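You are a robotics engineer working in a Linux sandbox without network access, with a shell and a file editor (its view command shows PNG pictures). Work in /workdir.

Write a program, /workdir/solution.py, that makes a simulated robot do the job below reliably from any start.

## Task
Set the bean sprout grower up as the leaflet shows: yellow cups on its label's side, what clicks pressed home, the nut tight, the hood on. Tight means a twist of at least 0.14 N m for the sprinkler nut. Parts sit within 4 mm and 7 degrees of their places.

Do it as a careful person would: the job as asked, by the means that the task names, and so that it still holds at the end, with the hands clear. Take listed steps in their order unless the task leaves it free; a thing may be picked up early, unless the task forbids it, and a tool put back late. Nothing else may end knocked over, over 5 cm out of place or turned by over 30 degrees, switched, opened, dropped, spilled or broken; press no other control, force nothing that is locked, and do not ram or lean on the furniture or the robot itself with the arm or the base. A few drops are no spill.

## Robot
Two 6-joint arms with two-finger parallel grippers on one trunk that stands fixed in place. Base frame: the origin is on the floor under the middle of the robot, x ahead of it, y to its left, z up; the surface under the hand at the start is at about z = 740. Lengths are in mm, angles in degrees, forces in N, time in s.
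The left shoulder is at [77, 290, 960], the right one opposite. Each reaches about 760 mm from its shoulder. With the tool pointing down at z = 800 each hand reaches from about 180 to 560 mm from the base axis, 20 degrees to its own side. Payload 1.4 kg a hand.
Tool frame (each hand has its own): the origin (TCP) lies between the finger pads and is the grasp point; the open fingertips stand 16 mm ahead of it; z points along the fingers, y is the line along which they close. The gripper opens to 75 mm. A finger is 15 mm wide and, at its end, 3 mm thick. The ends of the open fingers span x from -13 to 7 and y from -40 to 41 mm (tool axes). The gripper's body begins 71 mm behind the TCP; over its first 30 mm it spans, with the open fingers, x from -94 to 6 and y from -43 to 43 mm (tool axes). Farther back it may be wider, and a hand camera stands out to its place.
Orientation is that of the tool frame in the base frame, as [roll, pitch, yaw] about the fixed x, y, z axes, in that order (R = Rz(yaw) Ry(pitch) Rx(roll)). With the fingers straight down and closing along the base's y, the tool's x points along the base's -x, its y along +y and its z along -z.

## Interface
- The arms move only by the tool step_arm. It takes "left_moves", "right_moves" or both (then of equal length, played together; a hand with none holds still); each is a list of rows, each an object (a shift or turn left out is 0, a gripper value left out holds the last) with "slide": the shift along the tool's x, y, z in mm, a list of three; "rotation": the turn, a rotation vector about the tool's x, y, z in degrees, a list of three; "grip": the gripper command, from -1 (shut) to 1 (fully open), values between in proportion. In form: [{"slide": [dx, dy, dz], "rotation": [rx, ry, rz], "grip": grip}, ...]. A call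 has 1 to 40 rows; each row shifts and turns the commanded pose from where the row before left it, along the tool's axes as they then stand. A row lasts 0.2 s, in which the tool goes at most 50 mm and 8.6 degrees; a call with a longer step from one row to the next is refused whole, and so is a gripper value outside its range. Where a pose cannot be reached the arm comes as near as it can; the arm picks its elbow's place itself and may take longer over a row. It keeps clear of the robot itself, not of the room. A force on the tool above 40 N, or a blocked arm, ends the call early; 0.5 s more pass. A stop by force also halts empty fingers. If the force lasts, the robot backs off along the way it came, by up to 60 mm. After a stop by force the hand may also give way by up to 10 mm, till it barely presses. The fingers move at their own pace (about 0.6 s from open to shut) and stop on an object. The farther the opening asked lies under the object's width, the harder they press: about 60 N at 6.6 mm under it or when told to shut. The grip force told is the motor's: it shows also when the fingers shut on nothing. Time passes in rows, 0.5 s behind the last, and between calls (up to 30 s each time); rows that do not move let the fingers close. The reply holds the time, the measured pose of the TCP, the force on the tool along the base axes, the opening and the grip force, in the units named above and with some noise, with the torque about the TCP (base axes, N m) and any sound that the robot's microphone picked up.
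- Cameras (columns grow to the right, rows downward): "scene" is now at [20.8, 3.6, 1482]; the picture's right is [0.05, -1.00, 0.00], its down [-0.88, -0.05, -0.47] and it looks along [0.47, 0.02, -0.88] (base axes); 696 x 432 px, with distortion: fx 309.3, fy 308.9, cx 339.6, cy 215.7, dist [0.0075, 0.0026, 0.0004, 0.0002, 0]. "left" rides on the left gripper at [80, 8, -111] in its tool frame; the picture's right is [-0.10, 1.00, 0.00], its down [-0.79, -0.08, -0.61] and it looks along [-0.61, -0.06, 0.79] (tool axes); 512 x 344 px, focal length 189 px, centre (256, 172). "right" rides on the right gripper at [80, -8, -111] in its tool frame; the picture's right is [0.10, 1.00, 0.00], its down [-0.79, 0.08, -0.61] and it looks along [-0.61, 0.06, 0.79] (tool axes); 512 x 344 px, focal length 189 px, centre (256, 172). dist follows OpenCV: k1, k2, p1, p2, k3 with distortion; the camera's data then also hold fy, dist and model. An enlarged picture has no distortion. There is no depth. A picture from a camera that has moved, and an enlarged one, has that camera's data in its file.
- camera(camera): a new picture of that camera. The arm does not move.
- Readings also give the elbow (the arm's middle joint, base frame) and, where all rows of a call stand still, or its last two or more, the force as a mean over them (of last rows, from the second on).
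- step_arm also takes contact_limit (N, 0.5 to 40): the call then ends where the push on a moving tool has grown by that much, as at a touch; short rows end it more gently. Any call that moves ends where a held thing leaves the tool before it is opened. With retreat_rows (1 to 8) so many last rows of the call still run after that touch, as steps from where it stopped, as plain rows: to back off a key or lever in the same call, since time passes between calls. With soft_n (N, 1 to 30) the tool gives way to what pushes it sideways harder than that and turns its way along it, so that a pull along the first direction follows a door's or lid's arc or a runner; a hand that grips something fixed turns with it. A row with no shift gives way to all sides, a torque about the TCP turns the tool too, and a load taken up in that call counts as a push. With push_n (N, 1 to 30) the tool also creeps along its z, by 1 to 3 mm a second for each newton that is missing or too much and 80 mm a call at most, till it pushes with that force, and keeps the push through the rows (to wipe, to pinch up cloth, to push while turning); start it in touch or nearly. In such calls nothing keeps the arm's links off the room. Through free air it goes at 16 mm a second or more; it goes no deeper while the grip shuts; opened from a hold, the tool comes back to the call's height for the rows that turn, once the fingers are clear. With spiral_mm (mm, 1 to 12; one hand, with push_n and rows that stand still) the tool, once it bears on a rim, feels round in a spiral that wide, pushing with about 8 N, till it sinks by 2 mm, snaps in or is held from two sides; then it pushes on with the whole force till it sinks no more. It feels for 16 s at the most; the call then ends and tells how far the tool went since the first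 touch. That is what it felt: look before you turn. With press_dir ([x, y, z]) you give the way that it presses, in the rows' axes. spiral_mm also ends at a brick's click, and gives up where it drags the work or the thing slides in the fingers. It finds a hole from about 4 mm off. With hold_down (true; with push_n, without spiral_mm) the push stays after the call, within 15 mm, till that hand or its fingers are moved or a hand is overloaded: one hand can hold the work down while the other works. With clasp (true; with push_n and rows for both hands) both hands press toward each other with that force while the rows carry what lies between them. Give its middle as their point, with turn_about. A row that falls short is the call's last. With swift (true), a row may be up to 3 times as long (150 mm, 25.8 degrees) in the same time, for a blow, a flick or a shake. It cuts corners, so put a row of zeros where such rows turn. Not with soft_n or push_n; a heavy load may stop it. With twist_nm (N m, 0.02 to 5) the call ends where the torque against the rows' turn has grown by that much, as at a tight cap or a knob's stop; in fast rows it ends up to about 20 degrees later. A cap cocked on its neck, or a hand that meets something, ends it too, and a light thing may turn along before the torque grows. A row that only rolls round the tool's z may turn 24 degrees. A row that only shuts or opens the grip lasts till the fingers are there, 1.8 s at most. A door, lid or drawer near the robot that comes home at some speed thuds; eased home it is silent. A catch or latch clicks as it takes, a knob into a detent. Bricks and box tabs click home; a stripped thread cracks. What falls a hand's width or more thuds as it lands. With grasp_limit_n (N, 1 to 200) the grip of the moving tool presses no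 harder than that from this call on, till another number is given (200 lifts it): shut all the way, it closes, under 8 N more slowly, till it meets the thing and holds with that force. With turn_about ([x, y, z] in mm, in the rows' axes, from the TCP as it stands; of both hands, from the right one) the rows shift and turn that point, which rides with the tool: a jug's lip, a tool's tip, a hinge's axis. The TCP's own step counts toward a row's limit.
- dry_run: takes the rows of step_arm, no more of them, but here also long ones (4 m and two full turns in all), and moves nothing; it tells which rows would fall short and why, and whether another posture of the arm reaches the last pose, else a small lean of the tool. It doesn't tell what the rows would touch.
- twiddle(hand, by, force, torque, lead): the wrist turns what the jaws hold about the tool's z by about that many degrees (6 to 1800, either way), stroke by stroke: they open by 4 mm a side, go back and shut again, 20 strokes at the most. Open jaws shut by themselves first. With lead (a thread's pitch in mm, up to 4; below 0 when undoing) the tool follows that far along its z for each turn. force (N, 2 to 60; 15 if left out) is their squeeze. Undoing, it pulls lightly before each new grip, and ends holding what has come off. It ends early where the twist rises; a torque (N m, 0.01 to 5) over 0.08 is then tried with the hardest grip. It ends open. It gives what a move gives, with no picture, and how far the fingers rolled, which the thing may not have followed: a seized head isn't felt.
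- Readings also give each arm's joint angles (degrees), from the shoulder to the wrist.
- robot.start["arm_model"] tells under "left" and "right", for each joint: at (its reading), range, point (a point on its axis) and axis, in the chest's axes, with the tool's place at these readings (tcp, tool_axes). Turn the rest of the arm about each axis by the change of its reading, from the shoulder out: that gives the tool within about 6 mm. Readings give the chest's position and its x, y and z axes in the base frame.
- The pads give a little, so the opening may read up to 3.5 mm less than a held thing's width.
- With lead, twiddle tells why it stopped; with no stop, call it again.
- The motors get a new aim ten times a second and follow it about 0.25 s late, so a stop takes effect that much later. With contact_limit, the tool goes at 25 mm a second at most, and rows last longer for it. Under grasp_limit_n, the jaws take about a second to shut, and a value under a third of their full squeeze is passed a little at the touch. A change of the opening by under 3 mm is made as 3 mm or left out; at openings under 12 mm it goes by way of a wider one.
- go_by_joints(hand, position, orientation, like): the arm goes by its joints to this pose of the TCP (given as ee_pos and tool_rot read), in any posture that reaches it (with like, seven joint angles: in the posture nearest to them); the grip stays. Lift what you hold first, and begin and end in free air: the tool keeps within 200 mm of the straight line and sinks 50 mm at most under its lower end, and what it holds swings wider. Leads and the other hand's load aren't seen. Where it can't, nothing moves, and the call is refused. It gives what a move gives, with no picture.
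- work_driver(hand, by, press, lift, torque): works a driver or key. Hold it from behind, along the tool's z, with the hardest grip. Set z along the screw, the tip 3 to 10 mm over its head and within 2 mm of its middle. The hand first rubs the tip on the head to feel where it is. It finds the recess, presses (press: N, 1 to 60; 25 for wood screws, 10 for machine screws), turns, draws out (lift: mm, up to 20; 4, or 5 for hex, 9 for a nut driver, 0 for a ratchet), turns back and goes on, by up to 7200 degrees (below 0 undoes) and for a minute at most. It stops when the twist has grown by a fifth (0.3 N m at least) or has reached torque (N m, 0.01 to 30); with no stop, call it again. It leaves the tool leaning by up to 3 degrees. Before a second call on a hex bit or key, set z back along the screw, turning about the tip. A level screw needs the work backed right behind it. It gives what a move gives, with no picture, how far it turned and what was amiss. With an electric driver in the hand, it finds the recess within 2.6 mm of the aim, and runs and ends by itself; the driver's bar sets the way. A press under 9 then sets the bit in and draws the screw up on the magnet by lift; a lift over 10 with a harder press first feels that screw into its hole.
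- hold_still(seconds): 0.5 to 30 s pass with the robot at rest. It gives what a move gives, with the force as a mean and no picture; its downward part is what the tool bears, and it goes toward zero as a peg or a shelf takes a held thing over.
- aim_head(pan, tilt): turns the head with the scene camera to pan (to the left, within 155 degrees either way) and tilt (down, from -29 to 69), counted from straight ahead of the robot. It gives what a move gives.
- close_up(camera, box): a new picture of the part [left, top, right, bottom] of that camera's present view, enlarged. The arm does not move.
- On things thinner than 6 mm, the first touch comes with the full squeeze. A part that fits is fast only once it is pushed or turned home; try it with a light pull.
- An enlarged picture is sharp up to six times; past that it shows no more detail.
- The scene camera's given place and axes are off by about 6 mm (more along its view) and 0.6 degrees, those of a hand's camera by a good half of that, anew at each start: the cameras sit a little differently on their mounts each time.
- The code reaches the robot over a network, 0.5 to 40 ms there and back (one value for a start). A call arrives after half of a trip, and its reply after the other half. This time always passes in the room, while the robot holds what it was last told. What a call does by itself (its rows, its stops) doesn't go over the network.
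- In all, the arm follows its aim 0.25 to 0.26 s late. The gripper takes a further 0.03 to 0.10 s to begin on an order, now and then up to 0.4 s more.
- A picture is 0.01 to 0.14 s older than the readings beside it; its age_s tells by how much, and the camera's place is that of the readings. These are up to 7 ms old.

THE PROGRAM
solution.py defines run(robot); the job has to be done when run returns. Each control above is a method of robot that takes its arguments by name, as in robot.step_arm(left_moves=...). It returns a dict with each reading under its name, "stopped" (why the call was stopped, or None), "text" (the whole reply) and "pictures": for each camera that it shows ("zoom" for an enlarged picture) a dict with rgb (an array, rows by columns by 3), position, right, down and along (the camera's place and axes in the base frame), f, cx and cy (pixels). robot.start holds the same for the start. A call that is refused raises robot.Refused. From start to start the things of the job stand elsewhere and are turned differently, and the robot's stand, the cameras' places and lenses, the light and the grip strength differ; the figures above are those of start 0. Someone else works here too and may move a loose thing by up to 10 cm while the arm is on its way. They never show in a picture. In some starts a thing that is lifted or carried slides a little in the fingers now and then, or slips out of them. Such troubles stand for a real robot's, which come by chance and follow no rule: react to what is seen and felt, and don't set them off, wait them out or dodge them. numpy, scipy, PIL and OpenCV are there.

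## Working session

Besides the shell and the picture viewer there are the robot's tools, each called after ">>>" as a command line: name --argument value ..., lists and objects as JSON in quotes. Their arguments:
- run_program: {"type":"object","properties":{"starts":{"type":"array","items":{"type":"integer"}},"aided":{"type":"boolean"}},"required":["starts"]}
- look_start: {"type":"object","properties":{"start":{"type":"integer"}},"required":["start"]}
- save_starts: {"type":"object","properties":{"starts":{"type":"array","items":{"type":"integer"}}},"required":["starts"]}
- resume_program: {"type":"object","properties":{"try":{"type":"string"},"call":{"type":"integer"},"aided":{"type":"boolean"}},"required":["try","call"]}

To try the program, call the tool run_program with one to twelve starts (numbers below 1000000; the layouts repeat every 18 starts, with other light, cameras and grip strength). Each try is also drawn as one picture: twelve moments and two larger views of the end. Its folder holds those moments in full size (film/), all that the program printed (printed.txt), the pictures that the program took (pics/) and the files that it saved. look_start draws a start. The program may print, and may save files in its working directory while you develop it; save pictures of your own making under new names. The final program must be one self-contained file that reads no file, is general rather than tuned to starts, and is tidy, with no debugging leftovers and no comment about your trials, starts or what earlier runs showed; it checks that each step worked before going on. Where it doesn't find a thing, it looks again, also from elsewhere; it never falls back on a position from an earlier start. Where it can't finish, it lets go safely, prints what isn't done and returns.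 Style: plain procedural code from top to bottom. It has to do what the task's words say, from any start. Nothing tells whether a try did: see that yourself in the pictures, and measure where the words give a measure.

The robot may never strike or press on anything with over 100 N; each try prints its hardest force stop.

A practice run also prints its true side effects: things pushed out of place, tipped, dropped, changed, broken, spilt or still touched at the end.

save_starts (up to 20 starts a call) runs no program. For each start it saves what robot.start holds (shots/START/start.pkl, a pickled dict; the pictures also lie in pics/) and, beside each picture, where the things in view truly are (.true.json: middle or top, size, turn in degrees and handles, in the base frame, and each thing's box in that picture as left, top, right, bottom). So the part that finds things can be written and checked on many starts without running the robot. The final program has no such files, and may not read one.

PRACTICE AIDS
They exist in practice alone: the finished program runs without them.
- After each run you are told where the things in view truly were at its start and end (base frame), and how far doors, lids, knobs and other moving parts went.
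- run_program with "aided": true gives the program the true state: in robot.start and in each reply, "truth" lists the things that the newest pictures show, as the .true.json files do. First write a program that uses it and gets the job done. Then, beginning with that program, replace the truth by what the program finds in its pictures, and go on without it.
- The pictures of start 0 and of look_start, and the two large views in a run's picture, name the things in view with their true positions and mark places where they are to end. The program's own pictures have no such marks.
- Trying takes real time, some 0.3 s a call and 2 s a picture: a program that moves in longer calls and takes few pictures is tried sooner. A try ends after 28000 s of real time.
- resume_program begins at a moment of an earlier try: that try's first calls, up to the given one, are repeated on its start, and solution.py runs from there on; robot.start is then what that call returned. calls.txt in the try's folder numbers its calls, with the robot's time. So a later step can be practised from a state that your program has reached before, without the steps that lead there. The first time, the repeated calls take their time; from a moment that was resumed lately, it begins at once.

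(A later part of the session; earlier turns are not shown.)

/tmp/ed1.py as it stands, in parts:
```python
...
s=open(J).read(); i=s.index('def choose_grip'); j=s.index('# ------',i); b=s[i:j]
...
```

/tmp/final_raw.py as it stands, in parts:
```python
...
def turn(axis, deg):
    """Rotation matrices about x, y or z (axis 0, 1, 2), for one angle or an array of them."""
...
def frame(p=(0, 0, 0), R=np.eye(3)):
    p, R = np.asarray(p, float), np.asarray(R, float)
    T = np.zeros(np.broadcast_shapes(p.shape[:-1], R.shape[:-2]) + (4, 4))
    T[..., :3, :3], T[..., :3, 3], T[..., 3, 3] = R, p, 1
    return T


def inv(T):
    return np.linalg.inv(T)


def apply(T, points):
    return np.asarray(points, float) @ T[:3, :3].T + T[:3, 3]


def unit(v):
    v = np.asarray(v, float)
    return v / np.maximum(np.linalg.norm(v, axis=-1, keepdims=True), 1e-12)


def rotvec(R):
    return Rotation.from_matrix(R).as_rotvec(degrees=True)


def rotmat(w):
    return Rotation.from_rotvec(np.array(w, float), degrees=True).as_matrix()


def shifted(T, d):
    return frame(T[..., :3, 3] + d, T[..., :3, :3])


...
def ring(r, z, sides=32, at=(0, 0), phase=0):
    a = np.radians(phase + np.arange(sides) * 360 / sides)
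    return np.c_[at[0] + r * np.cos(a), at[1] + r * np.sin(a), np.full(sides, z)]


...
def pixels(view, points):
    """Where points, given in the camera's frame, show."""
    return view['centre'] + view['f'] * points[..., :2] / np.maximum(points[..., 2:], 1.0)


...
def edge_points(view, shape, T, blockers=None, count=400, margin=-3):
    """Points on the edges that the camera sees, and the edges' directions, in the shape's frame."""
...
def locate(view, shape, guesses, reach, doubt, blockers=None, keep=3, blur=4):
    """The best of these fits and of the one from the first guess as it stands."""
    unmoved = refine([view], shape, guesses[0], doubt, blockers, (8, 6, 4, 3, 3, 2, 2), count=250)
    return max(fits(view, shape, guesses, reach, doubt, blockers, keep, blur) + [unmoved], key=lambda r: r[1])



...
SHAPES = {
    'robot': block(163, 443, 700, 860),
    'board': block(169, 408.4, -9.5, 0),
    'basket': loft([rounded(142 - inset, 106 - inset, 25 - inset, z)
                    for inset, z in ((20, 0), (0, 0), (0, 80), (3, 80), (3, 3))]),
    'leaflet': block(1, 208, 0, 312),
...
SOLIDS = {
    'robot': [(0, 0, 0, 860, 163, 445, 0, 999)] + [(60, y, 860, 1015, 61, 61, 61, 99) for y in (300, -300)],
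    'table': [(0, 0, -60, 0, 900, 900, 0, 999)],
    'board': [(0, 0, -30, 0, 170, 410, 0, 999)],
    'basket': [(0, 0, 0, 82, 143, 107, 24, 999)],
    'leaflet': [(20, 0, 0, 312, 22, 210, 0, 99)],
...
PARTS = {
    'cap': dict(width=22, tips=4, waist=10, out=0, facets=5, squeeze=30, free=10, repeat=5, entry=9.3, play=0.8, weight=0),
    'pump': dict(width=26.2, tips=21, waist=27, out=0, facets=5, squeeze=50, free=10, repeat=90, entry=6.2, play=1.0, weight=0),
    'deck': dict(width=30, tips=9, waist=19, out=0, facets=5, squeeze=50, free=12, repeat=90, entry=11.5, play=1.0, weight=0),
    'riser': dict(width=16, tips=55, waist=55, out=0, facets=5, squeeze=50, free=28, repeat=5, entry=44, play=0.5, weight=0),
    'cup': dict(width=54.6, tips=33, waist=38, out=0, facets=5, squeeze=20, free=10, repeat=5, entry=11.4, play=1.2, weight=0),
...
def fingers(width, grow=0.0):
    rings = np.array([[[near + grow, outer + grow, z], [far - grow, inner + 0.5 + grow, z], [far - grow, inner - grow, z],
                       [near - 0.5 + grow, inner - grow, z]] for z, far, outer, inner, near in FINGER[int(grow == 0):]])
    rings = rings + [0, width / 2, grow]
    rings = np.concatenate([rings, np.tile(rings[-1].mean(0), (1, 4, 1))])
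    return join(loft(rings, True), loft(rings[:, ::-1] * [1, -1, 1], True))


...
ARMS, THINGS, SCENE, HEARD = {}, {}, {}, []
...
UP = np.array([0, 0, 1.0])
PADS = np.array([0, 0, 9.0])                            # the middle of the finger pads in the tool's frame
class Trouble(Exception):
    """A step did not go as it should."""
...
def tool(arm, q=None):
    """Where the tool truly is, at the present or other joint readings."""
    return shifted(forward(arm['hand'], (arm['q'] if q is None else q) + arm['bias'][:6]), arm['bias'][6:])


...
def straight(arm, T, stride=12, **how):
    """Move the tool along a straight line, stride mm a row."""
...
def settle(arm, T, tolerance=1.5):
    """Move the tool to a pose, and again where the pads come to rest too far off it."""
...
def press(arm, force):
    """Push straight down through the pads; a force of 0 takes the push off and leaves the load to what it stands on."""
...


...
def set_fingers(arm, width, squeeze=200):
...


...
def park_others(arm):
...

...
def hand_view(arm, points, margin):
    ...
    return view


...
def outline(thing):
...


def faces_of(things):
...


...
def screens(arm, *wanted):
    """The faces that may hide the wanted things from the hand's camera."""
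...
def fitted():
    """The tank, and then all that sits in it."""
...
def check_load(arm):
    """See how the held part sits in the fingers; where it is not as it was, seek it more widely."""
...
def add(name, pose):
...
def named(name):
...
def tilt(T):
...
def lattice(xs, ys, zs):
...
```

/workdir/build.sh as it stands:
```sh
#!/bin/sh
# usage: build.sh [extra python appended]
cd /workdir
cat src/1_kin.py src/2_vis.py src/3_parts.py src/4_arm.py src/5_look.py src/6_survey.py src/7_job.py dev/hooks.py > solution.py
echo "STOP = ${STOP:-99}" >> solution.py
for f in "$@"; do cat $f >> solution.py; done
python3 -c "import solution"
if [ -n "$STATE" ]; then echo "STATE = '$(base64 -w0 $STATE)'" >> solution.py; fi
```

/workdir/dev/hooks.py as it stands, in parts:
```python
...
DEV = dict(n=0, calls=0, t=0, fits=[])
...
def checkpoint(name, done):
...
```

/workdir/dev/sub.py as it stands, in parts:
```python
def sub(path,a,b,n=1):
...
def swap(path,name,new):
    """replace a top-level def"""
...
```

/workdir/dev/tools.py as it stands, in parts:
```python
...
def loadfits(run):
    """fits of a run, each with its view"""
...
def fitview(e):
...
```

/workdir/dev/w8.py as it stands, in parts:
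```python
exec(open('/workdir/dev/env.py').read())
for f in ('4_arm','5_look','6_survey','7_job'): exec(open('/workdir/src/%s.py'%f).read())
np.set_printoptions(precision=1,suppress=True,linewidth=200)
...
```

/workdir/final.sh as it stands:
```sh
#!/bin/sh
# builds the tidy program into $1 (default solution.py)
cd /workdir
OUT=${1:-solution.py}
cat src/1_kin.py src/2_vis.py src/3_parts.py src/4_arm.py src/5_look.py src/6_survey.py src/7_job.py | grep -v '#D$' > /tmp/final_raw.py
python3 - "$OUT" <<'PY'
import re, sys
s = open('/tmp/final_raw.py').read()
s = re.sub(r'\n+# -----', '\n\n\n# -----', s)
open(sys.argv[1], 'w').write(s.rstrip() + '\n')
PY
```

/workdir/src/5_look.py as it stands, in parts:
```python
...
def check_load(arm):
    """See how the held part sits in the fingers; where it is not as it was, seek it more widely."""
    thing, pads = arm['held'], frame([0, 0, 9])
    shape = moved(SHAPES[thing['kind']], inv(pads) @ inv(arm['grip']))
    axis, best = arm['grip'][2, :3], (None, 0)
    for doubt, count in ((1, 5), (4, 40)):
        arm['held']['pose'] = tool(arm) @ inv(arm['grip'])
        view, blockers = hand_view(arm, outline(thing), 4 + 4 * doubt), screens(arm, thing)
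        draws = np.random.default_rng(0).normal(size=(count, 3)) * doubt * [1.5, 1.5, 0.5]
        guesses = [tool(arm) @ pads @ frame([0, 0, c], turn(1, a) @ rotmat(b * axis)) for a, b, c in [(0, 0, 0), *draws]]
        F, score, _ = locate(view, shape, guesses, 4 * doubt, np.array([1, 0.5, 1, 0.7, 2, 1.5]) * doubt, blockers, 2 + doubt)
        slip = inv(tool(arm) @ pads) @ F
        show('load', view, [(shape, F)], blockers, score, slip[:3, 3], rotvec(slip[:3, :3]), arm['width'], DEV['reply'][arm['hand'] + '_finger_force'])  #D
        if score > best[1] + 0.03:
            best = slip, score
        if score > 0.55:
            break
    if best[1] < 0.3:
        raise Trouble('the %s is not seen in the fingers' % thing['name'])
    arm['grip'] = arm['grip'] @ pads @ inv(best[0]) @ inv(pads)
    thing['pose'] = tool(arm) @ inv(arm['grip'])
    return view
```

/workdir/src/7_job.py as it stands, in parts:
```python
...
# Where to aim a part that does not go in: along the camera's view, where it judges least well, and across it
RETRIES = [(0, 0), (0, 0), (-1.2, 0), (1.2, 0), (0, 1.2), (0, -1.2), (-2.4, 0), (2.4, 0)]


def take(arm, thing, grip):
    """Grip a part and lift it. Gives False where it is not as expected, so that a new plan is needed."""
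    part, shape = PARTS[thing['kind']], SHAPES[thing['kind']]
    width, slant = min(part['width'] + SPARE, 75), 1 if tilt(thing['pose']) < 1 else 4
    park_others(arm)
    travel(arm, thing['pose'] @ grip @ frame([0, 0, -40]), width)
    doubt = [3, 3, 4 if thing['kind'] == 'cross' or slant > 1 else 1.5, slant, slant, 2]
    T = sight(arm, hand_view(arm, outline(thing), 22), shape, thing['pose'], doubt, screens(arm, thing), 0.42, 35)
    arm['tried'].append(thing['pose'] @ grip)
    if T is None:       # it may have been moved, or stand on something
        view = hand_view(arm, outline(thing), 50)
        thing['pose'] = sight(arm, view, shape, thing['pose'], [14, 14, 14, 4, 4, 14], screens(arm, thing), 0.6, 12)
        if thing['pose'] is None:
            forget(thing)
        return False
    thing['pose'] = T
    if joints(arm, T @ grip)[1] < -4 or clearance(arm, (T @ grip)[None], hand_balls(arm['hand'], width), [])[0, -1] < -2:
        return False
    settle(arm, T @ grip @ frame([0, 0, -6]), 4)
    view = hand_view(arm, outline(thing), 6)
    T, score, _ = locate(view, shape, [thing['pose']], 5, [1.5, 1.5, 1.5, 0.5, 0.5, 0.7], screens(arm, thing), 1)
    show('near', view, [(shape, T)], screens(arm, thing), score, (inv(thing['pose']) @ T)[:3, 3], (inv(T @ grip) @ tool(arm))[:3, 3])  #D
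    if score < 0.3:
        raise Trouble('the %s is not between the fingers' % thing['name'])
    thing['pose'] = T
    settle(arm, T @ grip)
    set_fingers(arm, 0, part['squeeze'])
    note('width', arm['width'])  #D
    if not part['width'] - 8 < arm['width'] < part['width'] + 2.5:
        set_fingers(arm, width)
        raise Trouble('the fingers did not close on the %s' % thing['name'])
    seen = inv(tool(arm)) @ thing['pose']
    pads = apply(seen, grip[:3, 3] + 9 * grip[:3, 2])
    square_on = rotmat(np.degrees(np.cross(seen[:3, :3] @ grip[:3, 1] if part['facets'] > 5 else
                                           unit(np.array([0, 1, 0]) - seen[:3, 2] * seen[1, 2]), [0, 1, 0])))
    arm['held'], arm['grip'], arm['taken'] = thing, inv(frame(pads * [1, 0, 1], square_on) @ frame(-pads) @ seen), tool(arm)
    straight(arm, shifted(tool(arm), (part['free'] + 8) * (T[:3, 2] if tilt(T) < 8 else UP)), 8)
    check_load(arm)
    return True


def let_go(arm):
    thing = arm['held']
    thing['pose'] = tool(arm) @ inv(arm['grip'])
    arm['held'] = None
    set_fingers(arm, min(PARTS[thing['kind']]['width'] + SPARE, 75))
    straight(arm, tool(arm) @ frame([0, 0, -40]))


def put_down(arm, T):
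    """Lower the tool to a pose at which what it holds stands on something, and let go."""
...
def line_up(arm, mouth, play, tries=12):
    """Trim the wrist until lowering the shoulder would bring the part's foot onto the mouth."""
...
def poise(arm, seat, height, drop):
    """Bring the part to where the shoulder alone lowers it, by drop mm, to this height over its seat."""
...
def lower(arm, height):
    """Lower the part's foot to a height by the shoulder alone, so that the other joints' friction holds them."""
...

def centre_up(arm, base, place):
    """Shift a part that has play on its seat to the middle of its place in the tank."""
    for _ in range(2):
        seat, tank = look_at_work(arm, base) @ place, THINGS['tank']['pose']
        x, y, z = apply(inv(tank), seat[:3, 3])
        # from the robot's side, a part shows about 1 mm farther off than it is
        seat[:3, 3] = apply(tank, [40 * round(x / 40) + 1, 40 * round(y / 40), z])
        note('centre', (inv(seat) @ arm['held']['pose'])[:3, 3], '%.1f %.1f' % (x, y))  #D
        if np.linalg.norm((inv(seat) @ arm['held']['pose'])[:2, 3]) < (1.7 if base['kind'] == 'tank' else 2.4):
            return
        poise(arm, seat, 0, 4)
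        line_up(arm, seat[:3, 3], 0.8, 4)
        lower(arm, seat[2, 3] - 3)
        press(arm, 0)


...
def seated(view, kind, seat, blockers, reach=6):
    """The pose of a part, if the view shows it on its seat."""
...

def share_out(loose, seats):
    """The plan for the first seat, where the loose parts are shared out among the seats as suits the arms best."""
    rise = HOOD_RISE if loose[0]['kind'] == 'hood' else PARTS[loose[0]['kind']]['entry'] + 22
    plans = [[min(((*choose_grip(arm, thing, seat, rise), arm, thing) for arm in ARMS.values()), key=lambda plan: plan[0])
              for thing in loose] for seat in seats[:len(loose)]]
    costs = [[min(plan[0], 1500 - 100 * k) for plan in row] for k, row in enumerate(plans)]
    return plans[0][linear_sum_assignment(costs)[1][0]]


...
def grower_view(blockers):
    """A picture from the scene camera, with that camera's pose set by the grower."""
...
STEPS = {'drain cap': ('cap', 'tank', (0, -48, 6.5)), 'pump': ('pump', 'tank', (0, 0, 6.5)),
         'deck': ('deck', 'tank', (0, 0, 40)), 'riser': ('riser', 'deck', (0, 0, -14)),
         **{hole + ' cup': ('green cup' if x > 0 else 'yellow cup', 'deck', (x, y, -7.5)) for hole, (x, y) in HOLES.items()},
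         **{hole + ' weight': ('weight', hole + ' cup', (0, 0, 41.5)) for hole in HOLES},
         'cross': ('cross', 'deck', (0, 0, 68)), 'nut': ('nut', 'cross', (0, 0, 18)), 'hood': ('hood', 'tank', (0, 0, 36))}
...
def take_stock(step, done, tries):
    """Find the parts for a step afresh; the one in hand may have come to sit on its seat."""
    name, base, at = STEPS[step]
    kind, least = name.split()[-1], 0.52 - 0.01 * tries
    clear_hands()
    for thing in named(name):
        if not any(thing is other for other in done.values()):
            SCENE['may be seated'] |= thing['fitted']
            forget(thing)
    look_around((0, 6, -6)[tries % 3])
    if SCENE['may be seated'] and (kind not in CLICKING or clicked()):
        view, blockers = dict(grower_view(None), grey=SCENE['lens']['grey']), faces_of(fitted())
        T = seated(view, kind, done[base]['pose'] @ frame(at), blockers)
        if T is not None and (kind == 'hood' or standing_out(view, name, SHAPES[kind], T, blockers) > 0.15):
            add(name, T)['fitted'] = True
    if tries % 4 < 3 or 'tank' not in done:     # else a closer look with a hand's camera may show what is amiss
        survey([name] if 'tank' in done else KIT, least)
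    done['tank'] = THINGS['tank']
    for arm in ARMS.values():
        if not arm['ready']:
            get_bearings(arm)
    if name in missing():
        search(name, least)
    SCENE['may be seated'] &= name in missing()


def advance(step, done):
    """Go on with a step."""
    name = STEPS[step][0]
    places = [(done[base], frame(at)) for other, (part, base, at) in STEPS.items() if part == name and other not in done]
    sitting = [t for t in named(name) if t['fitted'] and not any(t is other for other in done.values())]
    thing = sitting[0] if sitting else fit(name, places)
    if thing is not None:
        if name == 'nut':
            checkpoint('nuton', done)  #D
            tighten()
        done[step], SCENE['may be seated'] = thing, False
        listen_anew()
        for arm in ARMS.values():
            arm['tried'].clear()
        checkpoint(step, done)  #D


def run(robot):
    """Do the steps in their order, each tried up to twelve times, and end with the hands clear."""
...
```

```bash
cd /workdir && cp -r src src_v8 && cat > /tmp/e2.py <<'E'
exec(open('/workdir/dev/sub.py').read())
J='src/7_job.py'
sub(J,'''def take(arm, thing, grip):
    """Grip a part and lift it. Gives False where it is not as expected, so that a new plan is needed."""''','''def grasp(arm, thing, grip):
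    """Grip a part. Gives False where it is not as expected, so that a new plan is needed."""''')
sub(J,'''    settle(arm, T @ grip @ frame([0, 0, -6]), 4)
    view = hand_view(arm, outline(thing), 6)
    T, score, _ = locate(view, shape, [thing['pose']], 5, [1.5, 1.5, 1.5, 0.5, 0.5, 0.7], screens(arm, thing), 1)
    show('near', view, [(shape, T)], screens(arm, thing), score, (inv(thing['pose']) @ T)[:3, 3], (inv(T @ grip) @ tool(arm))[:3, 3])  #D
    if score < 0.3:
        raise Trouble('the %s is not between the fingers' % thing['name'])
    thing['pose'] = T
    settle(arm, T @ grip)
    set_fingers(arm, 0, part['squeeze'])
''','''    for back in (6, 0, 0, 0):
        settle(arm, T @ grip @ frame([0, 0, -back]), 4 if back else 1.5)
        view = hand_view(arm, outline(thing), 6)
        T, score, _ = locate(view, shape, [T], 5, [1.5, 1.5, 1.5, 0.5, 0.5, 0.7], screens(arm, thing), 1)
        show('near', view, [(shape, T)], screens(arm, thing), score, (inv(thing['pose']) @ T)[:3, 3], apply(inv(T @ grip) @ tool(arm), PADS) - PADS, back)  #D
        if score < 0.3:
            raise Trouble('the %s is not between the fingers' % thing['name'])
        thing['pose'] = T
        if back == 0 and np.abs(apply(inv(T @ grip) @ tool(arm), PADS) - PADS).max() < 2.2:
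            break
    set_fingers(arm, 0, part['squeeze'])
''')
sub(J,'''    straight(arm, shifted(tool(arm), (part['free'] + 8) * (T[:3, 2] if tilt(T) < 8 else UP)), 8)
    check_load(arm)
    return True
''','''    return True


def take(arm, thing, grip):
    """Grip a part, lift it and see how it sits in the fingers. Gives False where a new plan is needed."""
    if not grasp(arm, thing, grip):
        return False
    way = thing['pose'][:3, 2] if tilt(thing['pose']) < 8 else UP
    straight(arm, shifted(tool(arm), (PARTS[thing['kind']]['free'] + 8) * way), 8)
    check_load(arm)
    return True
''')
sub(J,'''def centre_up(arm, base, place):''','''def shift_to(arm, seat):
    """Raise a part a little off its seat, and set it down at a place close by."""
    poise(arm, seat, 0, 4)
    line_up(arm, seat[:3, 3], 0.8, 4)
    lower(arm, seat[2, 3] - 3)
    press(arm, 0)


def centre_up(arm, base, place):''')
sub(J,'''        poise(arm, seat, 0, 4)
        line_up(arm, seat[:3, 3], 0.8, 4)
        lower(arm, seat[2, 3] - 3)
        press(arm, 0)
''','''        shift_to(arm, seat)
''')
sub(J,'''        # from the robot's side, a part shows about 1 mm farther off than it is
        seat[:3, 3] = apply(tank, [40 * round(x / 40) + 1, 40 * round(y / 40), z])
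''','''        seat[:3, 3] = apply(tank, [40 * round(x / 40), 40 * round(y / 40), z]) + 1.5 * SEEN_OFF
''')
sub(J,'''(-2.4, 0), (2.4, 0)]
''','''(-2.4, 0), (2.4, 0)]
SEEN_OFF = np.array([1.0, 0, 0])        # from the robot's side, a part in the tank shows so much farther off than it is
''')
sub(J,'''def share_out(loose, seats):''','''def stuck(view, kind, seat, blockers):
    """The pose of a part, if the view shows it stuck on the way down to its seat."""
    guesses = [seat @ frame([0, 0, z], turn(2, yaw)) for z in range(4, 29, 4) for yaw in range(0, 90, 8)]
    T, score, _ = locate(view, SHAPES[kind], guesses, 4, [1.5, 1.5, 4, 6, 6, 5], blockers, 10)
    show('stuck', view, [(SHAPES[kind], T)], blockers, score, (inv(seat) @ T)[:3, 3], rotvec((inv(seat) @ T)[:3, :3]))  #D
    return T if score > 0.48 else None


def share_out(loose, seats):''')
sub(J,'''        T = seated(view, kind, done[base]['pose'] @ frame(at), blockers)
''','''        seat = done[base]['pose'] @ frame(at)
        T = seated(view, kind, seat, blockers)
''')
sub(J,'''            add(name, T)['fitted'] = True
    if tries % 4''','''            add(name, T)['fitted'] = True
        elif kind == 'cross' and (T := stuck(view, kind, seat, blockers)) is not None:
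            add(name, T)
    if tries % 4''')
sub(J,'''def advance(step, done):''','''def off_its_place(view, weight):
    """How far a weight stands from the middle of its place in the tank."""
    tank = THINGS['tank']['pose']
    seat = tank @ frame([*40 * np.sign((inv(tank) @ weight['pose'])[:2, 3]), 74])
    blockers = faces_of([t for t in fitted() if t is not weight])
    T, score, _ = locate(view, SHAPES['weight'], [seat], 5, [2, 2, 0.1, 0.1, 0.1, 0.1], blockers, 1, 3)
    show('off', view, [(SHAPES['weight'], T)], blockers, score, seat[:2, 3], (T - seat)[:3, 3] - SEEN_OFF)  #D
    return ((T - seat)[:3, 3] - SEEN_OFF) * [1, 1, 0] * (score > 0.35)


def true_up():
    """The play of deck, cups and weights adds up: shift any weight that stands far from its place, and its cup with it."""
    for _ in range(4):
        park_others(None)
        view = grower_view(None)
        miss, weight = max(((off_its_place(view, t), t) for t in named('weight')), key=lambda pair: np.linalg.norm(pair[0]))
        if np.linalg.norm(miss) < 3:
            return
        cost, grip, _, arm, _ = share_out([weight], [weight['pose']])
        if np.isfinite(cost) and grasp(arm, weight, grip):
            shift_to(arm, shifted(weight['pose'], -miss))
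            let_go(arm)


def advance(step, done):''')
sub(J,'''        checkpoint(step, done)  #D
''','''        checkpoint(step, done)  #D
        if name == 'weight' and len(places) == 1:
            true_up()
''')
E
python3 /tmp/e2.py; cat > dev/s8.py <<'E'
exec(open('/workdir/dev/env.py').read())
for f in ('4_arm','5_look','6_survey','7_job'): exec(open('/workdir/src/%s.py'%f).read())
np.set_printoptions(precision=1,suppress=True,linewidth=200)
def show(tag,view,items,blockers,score,*more):
    print(tag,'%.2f'%score,*more)
    im=cv2.resize(np.ascontiguousarray(view['rgb'][...,::-1]),None,fx=1.5,fy=1.5,interpolation=cv2.INTER_CUBIC)
    for sh,P in items:
        p,_=edge_points(view,sh,P,blockers,150)
        for u in pixels(view,apply(inv(view['pose'])@P,p)): cv2.circle(im,tuple(np.round((1.5*u+.25)*16).astype(int).tolist()),10,(255,255,0),-1,cv2.LINE_AA,4)
    cv2.imwrite('/tmp/s_%s.png'%tag,im)
E=loadfits('runs/053_start163')
for n in (217,227):
    e=E[n]; view=fitview(e); THINGS.clear()
    for k,(kd,p,ft) in e['things'].items(): THINGS[k]=dict(name=k,kind=kd,pose=p,fitted=ft,solids=SOLIDS[kd])
    stuck(view,'cross',THINGS['deck']['pose']@frame([0,0,68]),faces_of(fitted()))
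for t in named('weight')+[t for k,t in THINGS.items() if t['kind']=='weight' and t['name']!='weight']: off_its_place(view,t)
E
python3 dev/s8.py; python3 dev/mont.py /tmp/a.png 1 1 /tmp/s_stuck.png
```

```text
stuck 0.48 [ 2.   0.5 13.7] [-5.5  0.4 88.4]
stuck 0.46 [ 2.   0.5 13.8] [-5.2  0.5 88.5]
off 0.68 [391.6 -28.1] [-1.6 -0.7 -0. ]
off 0.57 [471.5  51.9] [ 0.2 -0.1  0. ]
off 0.49 [391.5  51.9] [-2.2  2.9 -1.1]
off 0.44 [471.6 -28.1] [1.1 1.1 2.3]
```

View /tmp/s_stuck.png

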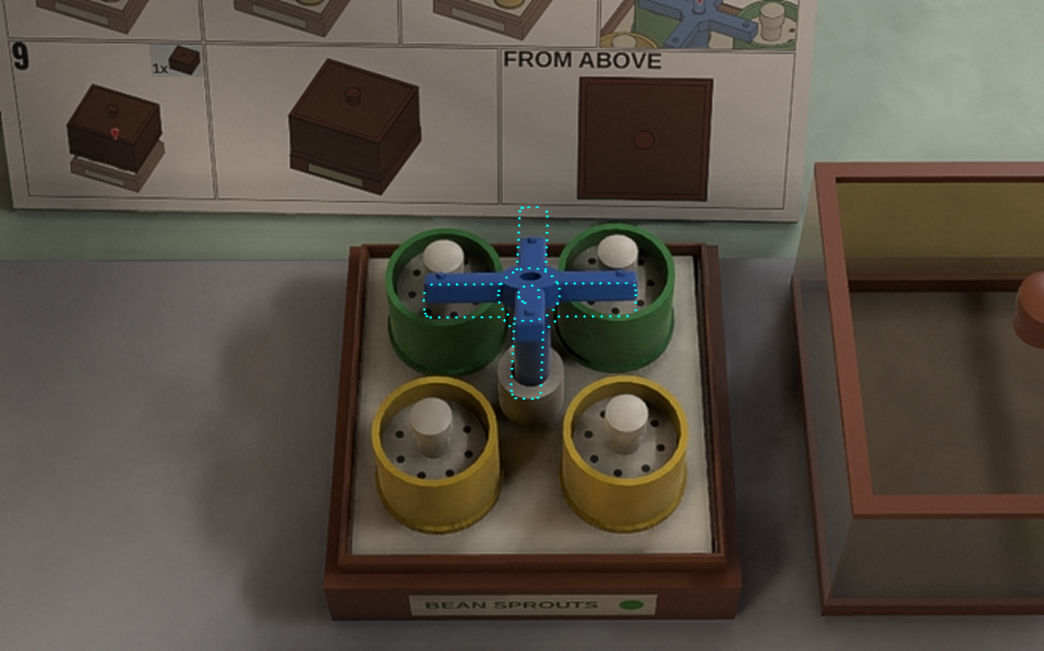

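```bash
cd /workdir && cat > /tmp/e3.py <<'E'
exec(open('/workdir/dev/sub.py').read())
J='src/7_job.py'
swap(J,'stuck','''def cocked(view, seat, blockers):
    """The pose of the cross, if the view shows it wedged on the riser above its seat."""
    slants = rotmat(np.concatenate([np.zeros((1, 3))] + [ring(slant, 0, 4) for slant in (12, 24, 36)]))
    guesses = [seat @ frame([0, 0, z], turn(2, yaw) @ R) for z in (10, 20) for yaw in range(0, 90, 10) for R in slants]
    T, score, _ = locate(view, SHAPES['cross'], guesses, 6, [2, 2, 3, 8, 8, 5], blockers, 16)
    show('stuck', view, [(SHAPES['cross'], T)], blockers, score, (inv(seat) @ T)[:3, 3], rotvec((inv(seat) @ T)[:3, :3]), tilt(T))  #D
    return T if score > 0.55 else None
''')
sub(J,"stuck(view, kind, seat, blockers)) is not None","cocked(view, seat, blockers)) is not None")
sub(J,"""    T, score, _ = locate(view, SHAPES['weight'], [seat], 5, [2, 2, 0.1, 0.1, 0.1, 0.1], blockers, 1, 3)
""","""    guesses = shifted(seat, lattice((0, -3, 3), (0, -3, 3), 0))
    T, score, _ = locate(view, SHAPES['weight'], guesses, 0, [2, 2, 0.02, 0.1, 0.1, 0.1], blockers, 9, 3)
""")
E
python3 /tmp/e3.py; sed -i "s/stuck(view,'cross',/cocked(view,/" dev/s8.py; time python3 dev/s8.py
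```

```text
stuck 0.78 [ 5.7  0.3 14.7] [-0.9 32.5  0.4] 32.55839855908559
stuck 0.78 [ 5.7  0.4 14.7] [-1.  32.6  0.4] 32.62846927056168
off 0.68 [391.6 -28.1] [-1.5 -0.7  0. ]
off 0.57 [471.5  51.9] [ 0.2 -0.1 -0. ]
off 0.49 [391.5  51.9] [-2.7  2.5 -0. ]
off 0.47 [471.6 -28.1] [ 2.8  1.  -0. ]
real	0m6.993s
user	0m10.874s
sys	0m0.239s
```

View /tmp/s_stuck.png

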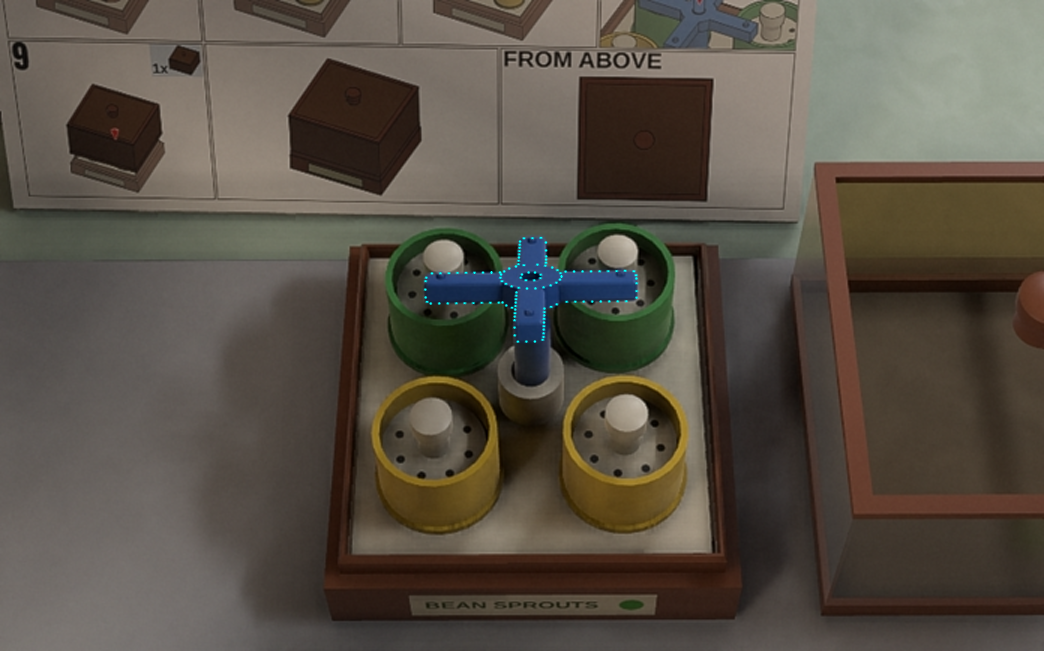

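```bash
cd /workdir && cat > /tmp/e4.py <<'E'
exec(open('/workdir/dev/sub.py').read())
J='src/7_job.py'
sub(J,"""    return T if score > 0.55 else None
""","""    if score > 0.55:
        ray = unit(T[:3, 3] - view['pose'][:3, 3])      # the riser tells how far off it is
        return shifted(T, ray * ((seat - T)[:2, 3] @ ray[:2]) / (ray[:2] @ ray[:2]))
""")
E
python3 /tmp/e4.py; ls runs/053_start163/state* runs/053_start150/state*right_weight* | tail -4; sed -n 495,500p runs/053_start163/calls.txt; tail -12 dev/hooks.py
cat > /tmp/x1.py <<'E'
_resume=resume
def resume(robot, done):
    _resume(robot, done); DEV['calls']=498
    for a in ARMS.values(): a['astray']=True
    SCENE['may be seated']=True
    return False
for _k in ('nut','hood'): STEPS.pop(_k)
E
STATE=runs/053_start163/state_0451_near_right_weight.pkl ./build.sh /tmp/x1.py
```

```text
runs/053_start163/state_0350_far_left_weight.pkl
runs/053_start163/state_0390_far_right_weight.pkl
runs/053_start163/state_0415_near_left_weight.pkl
runs/053_start163/state_0451_near_right_weight.pkl
495 779.7 s hold_still
496 780.5 s go_by_joints
497 786.3 s step_arm
498 786.3 s camera
499 787.5 s close_up
500 787.9 s close_up
        note('SEEN', kind, 'z%.0f along %.2f across %.2f up %.2f' % (z, off @ along, off @ np.cross(UP, along), off[2]), 'tilt', rotvec((inv(seat) @ P)[:3, :3]))
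def true_lean():
    return [(t['name'], t['centre'], t['tilt']) for t in DEV.get('truth', []) if t['name'] in ('riser pipe', 'sprinkler nut')]
def probe(arm):
    return False

LIMIT = 2400
class TimeUp(Exception): pass
_run = run
def run(robot):
    try: _run(robot)
    except TimeUp: print('dev time limit')
```

>>> resume_program --try "053_start163" --call 497

```text
start 163: the program ran to its end; ended at 883 s after 62 calls; force stops 0; side effects: none; picture: runs/054_start163/film.png
truly, at the start (base frame, mm): cup deck middle [430.0, 225.0, 764.0], turned -90.0 degrees; soybean cup middle [322.0, 474.0, 767.0], turned -67.0 degrees; bean weight middle [257.0, 168.0, 764.0], turned -63.0 degrees; soybean cup middle [255.0, -160.0, 776.0], turned -90.0 degrees; bean weight middle [255.0, 78.0, 764.0], turned -90.0 degrees; mung bean cup middle [287.0, -250.0, 776.0], turned -13.0 degrees; bean weight middle [255.0, 1.0, 764.0], turned -90.0 degrees; mung bean cup middle [265.0, 291.0, 776.0], turned -123.0 degrees; bean weight middle [216.0, -71.0, 764.0], turned -149.0 degrees; sprinkler cross middle [255.0, -355.0, 762.0], turned -90.0 degrees; smoked hood middle [430.0, -222.0, 813.0], turned -90.0 degrees; drain cap middle [340.0, -355.0, 759.0], turned -90.0 degrees; water pump middle [588.0, 330.0, 755.0], turned -108.0 degrees; riser pipe middle [400.0, 362.0, 802.0], turned -90.0 degrees; sprinkler nut middle [470.0, -392.0, 756.0], turned -63.0 degrees; grey sprouter board middle [370.0, 0.0, 754.0], turned -90.0 degrees
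truly, at the end (base frame, mm): cup deck middle [429.0, 1.0, 804.0], turned -90.0 degrees; soybean cup middle [388.0, 42.0, 809.0], turned -100.0 degrees; bean weight middle [470.0, 40.0, 837.0], turned -30.0 degrees; soybean cup middle [389.0, -41.0, 809.0], turned -112.0 degrees; bean weight middle [388.0, 43.0, 837.0], turned -63.0 degrees; mung bean cup middle [471.0, -39.0, 809.0], turned 149.0 degrees; bean weight middle [473.0, -39.0, 837.0], turned -47.0 degrees; mung bean cup middle [469.0, 40.0, 809.0], turned -145.0 degrees; bean weight middle [389.0, -41.0, 837.0], turned -147.0 degrees; sprinkler cross middle [431.0, -1.0, 862.0], turned 0.0 degrees; smoked hood middle [430.0, -222.0, 813.0], turned -90.0 degrees; riser pipe middle [430.0, 0.0, 829.0], turned -136.0 degrees; sprinkler nut middle [470.0, -392.0, 756.0], turned -63.0 degrees; blue shorts middle [570.0, 541.0, 777.0], its own corners (two of the hem, then the upper outer ends) [[559.0, 496.0, 745.0], [689.0, 505.0, 745.0], [688.0, 609.0, 750.0], [540.0, 635.0, 746.0]], the middle of its top edge [645.0, 562.0, 745.0], 18% lying open
```

```bash
cd /workdir && grep -v -e " line " -e "chi " runs/054_start163/trace.txt | cut -c1-150 | head -32; ls runs/053_start150/state*near_right_weight*
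cat > /tmp/x2.py <<'E'
_resume=resume
def resume(robot, done):
    _resume(robot, done)
    true_up()
    return True
for _k in ('cross','nut','hood'): STEPS.pop(_k)
E
STATE=$(ls runs/053_start150/state*near_right_weight*) ./build.sh /tmp/x2.py
```

```text
[498 0s] ===== cross
[504 790s] v001 retank 0.51 [ 0.28 -0.03  0.06] -0.1254776640402587
[505 790s] v002 scenetank 0.52 [-0.2  -0.07  0.27] [ 0.02 -0.01 -0.09]
[505 790s] v003 placed 0.37 [ 0.48 -0.38  0.65] [-0.09  0.    0.47]
[505 790s] v004 stuck 0.78 [ 5.44  0.4  14.43] [-0.82 32.61 -0.22] 32.618811453783415
[507 790s] stock missing [] tank [431, 12, 774] 0; hood [432, -210, 813] 0; deck [430, 11, 804] 0; green cup [471, 54, 809] 0; green cup' [470, -28, 8
[507 790s] grip left cross lean 45 yaw 0 0 cost 199 142 36
[507 790s] grip right cross lean 45 yaw 0 0 cost 282 224 37
[507 790s] plan left cross cost 199 lean 45 [430.47  11.52 879.64]
[508 795s] travel left [447.27  12.09 918.23] len 529 lack 0.0
[510 800s] v005 sight 0.74 [ 2.41 -0.12 -2.38] [0.23 0.46 0.36] [3.63 3.7  4.64 4.03 4.03 2.05]
[511 803s] miss [2.3  0.02 2.13]
[512 803s] v006 near 0.70 [0.67 1.28 0.66] [ 3.17 -1.04 -3.74] 6
[513 805s] miss [-3.42 -2.67 -2.63]
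[514 806s] miss [2.8  2.44 1.47]
[515 807s] miss [-2.35 -2.1  -1.02]
[516 808s] miss [3.29 1.99 3.82]
[517 808s] v007 near 0.73 [-0.21  0.02  0.15] [3.24 2.   4.45] 0
[518 809s] miss [ 1.59  1.07 -1.34]
[519 810s] miss [-1.02 -0.31 -0.68]
[520 810s] v008 near 0.72 [ 0.3  -0.13  0.78] [-0.15 -0.28  0.21] 0
[521 812s] width 10.9
[523 813s] v009 load 0.75 [-0.14 -0.01 -0.36] [-0.12 -0.25 -0.35] 10.9 52.9
[523 813s] travel left [452.43  11.31 917.  ] len 17 lack 0.0
[525 817s] v010 load 0.75 [ 0.22 -0.05 -0.18] [0.28 0.24 0.16] 10.9 53.0
[526 817s] v011 sight 0.56 [ 3.82 -2.22 -1.31] [-0.53 -0.41  0.99] [3.26 3.78 3.03 0.65 0.55 0.72]
[528 820s] v012 sight 0.53 [-4.98 -0.55  0.43] [ 0.13  0.74 -0.69] [2.73 2.9  2.51 0.53 0.49 0.71]
[529 820s] v013 load 0.73 [ 0.06 -0.03 -0.07] [0.04 0.   0.1 ] 10.9 52.9
[529 820s] v014 base 0.75 [0.11 1.31 0.31] [0.72 0.03 0.43]
[535 831s] lowered [ 0.64  0.14 24.17] [-1.88  0.44  0.99] F [-3.3, 3.5, 4.1] w 10.9
[536 832s] press 3 [452.05  11.18 894.19]
[537 834s] pushed [ 0.35 -0.5  24.93] [-1.95  0.35  0.82] F [-1.6, 1.4, 0.2] w 10.9
runs/053_start150/state_0437_near_right_weight.pkl
```

>>> resume_program --try "053_start150" --call 437

```text
start 150: the program ran to its end; ended at 703 s after 23 calls; force stops 0; side effects: none; picture: runs/055_start150/film.png
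truly, at the start (base frame, mm): cup deck middle [552.0, 195.0, 764.0], turned -95.0 degrees; soybean cup middle [432.0, 363.0, 776.0], turned 116.0 degrees; bean weight middle [375.0, 152.0, 764.0], turned 31.0 degrees; soybean cup middle [405.0, -160.0, 776.0], turned -90.0 degrees; bean weight middle [379.0, 74.0, 764.0], turned -141.0 degrees; mung bean cup middle [405.0, -250.0, 776.0], turned -90.0 degrees; bean weight middle [405.0, 1.0, 764.0], turned -90.0 degrees; mung bean cup middle [405.0, 240.0, 776.0], turned -90.0 degrees; bean weight middle [404.0, -90.0, 764.0], turned -168.0 degrees; sprinkler cross middle [405.0, -355.0, 762.0], turned -90.0 degrees; smoked hood middle [580.0, -222.0, 813.0], turned -90.0 degrees; water pump middle [661.0, 387.0, 764.0], turned -128.0 degrees; riser pipe middle [550.0, 362.0, 802.0], turned -90.0 degrees; sprinkler nut middle [561.0, -405.0, 756.0], turned -29.0 degrees; grey sprouter board middle [520.0, 0.0, 754.0], turned -90.0 degrees; sprouter tank middle [580.0, 0.0, 774.0], turned -90.0 degrees
truly, at the end (base frame, mm): cup deck middle [579.0, 0.0, 804.0], turned 180.0 degrees; soybean cup middle [540.0, 42.0, 809.0], turned 79.0 degrees; bean weight middle [619.0, 42.0, 837.0], turned 29.0 degrees; soybean cup middle [537.0, -41.0, 809.0], turned -84.0 degrees; bean weight middle [541.0, 41.0, 837.0], turned -133.0 degrees; mung bean cup middle [618.0, -40.0, 809.0], turned -87.0 degrees; bean weight middle [617.0, -40.0, 837.0], turned -107.0 degrees; mung bean cup middle [619.0, 41.0, 809.0], turned -136.0 degrees; bean weight middle [538.0, -42.0, 837.0], turned -175.0 degrees; sprinkler cross middle [405.0, -355.0, 762.0], turned -90.0 degrees; smoked hood middle [583.0, -226.0, 813.0], turned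 -89.0 degrees; water pump middle [580.0, 0.0, 770.0], turned -180.0 degrees; riser pipe middle [580.0, 0.0, 829.0], turned -131.0 degrees; sprinkler nut middle [561.0, -405.0, 756.0], turned -29.0 degrees
```

```bash
cd /workdir && grep -v -e "chi " runs/055_start150/trace.txt | cut -c1-150 | head -40; python3 dev/mont.py /tmp/a.png 2 1 runs/055_start150/v00[2-5]*
```

```text
[437 0s] travel right [ 230. -480. 1020.] len 529 lack 0.0
[439 666s] v001 scenetank 0.57 [-0.59 -0.03 -0.49] [-0.   -0.01  0.12]
[439 666s] v002 off 0.73 [621.71 -45.36] [-3.01  1.08  0.  ]
[439 666s] v003 off 0.72 [541.72  34.65] [1.91 1.08 0.  ]
[439 666s] v004 off 0.73 [621.72  34.64] [-0.46  1.53 -0.  ]
[439 666s] v005 off 0.79 [541.71 -45.35] [-1.77 -2.02  0.  ]
[439 666s] travel right [586.12 -56.19 878.66] len 581 lack 0.0
[441 674s] v006 sight 0.72 [ 1.18 -1.67 -0.58] [0.06 0.71 3.05] [3.66 3.8  3.3  1.08 1.1  2.05]
[442 677s] miss [ 1.9   1.38 -0.66]
[443 677s] v007 near 0.61 [0.35 0.28 0.03] [ 2.03  1.64 -7.13] 6
[444 679s] miss [-2.26  0.75 -0.84]
[445 680s] miss [-0.12  1.39  0.48]
[446 680s] v008 near 0.61 [ 0.33  1.62 -0.41] [ 0.17  0.12 -0.98] 0
[447 682s] width 16.8
[448 683s] line [0.44 1.74] gap 2.1
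[449 685s] line [1.58 0.3 ] gap 2.4
[450 686s] line [-0.23  0.07] gap 3.8
[454 692s] travel right [ 230. -480. 1020.] len 584 lack 0.0
[456 697s] v009 scenetank 0.58 [-0.64 -0.14 -0.4 ] [-0.   -0.01  0.07]
[456 697s] v010 off 0.74 [621.71 -45.36] [-2.06 -0.71  0.  ]
[456 697s] v011 off 0.74 [541.72  34.65] [1.84 1.16 0.  ]
[456 697s] v012 off 0.74 [621.72  34.64] [-0.51  1.78  0.  ]
[456 697s] v013 off 0.78 [541.71 -45.35] [-1.66 -1.94 -0.  ]
```

View /tmp/a.png

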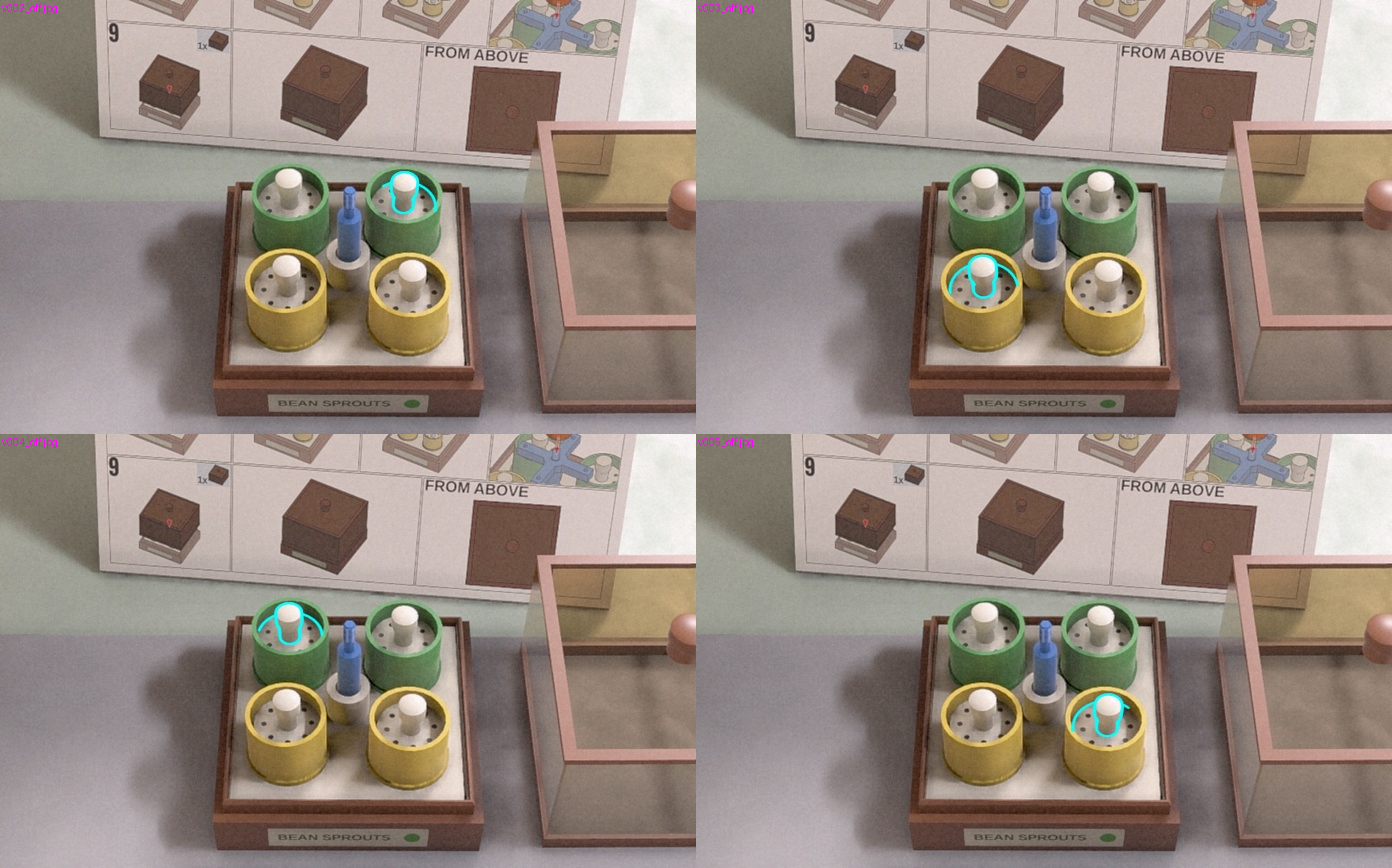

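```bash
cd /workdir && sed -i 's/SEEN_OFF = np.array(\[1.0, 0, 0\])/SEEN_OFF = np.array([1.4, 0, 0])/; s/+ 1.5 \* SEEN_OFF/+ SEEN_OFF/' src/7_job.py && grep -n SEEN_OFF src/7_job.py | cut -c1-140; ./final.sh /tmp/f.py && python3 dev/lint.py /tmp/f.py; ./build.sh; tail -2 solution.py | cut -c1-80
```

```text
64:SEEN_OFF = np.array([1.4, 0, 0])        # from the robot's side, a part in the tank shows so much farther off than it is
289:        seat[:3, 3] = apply(tank, [40 * round(x / 40), 40 * round(y / 40), z]) + SEEN_OFF
700:    show('off', view, [(SHAPES['weight'], T)], blockers, score, seat[:2, 3], (T - seat)[:3, 3] - SEEN_OFF)  #D
701:    return ((T - seat)[:3, 3] - SEEN_OFF) * [1, 1, 0] * (score > 0.35)
unused top: []
no docstring: []
    except TimeUp: print('dev time limit')
STOP = 99
```

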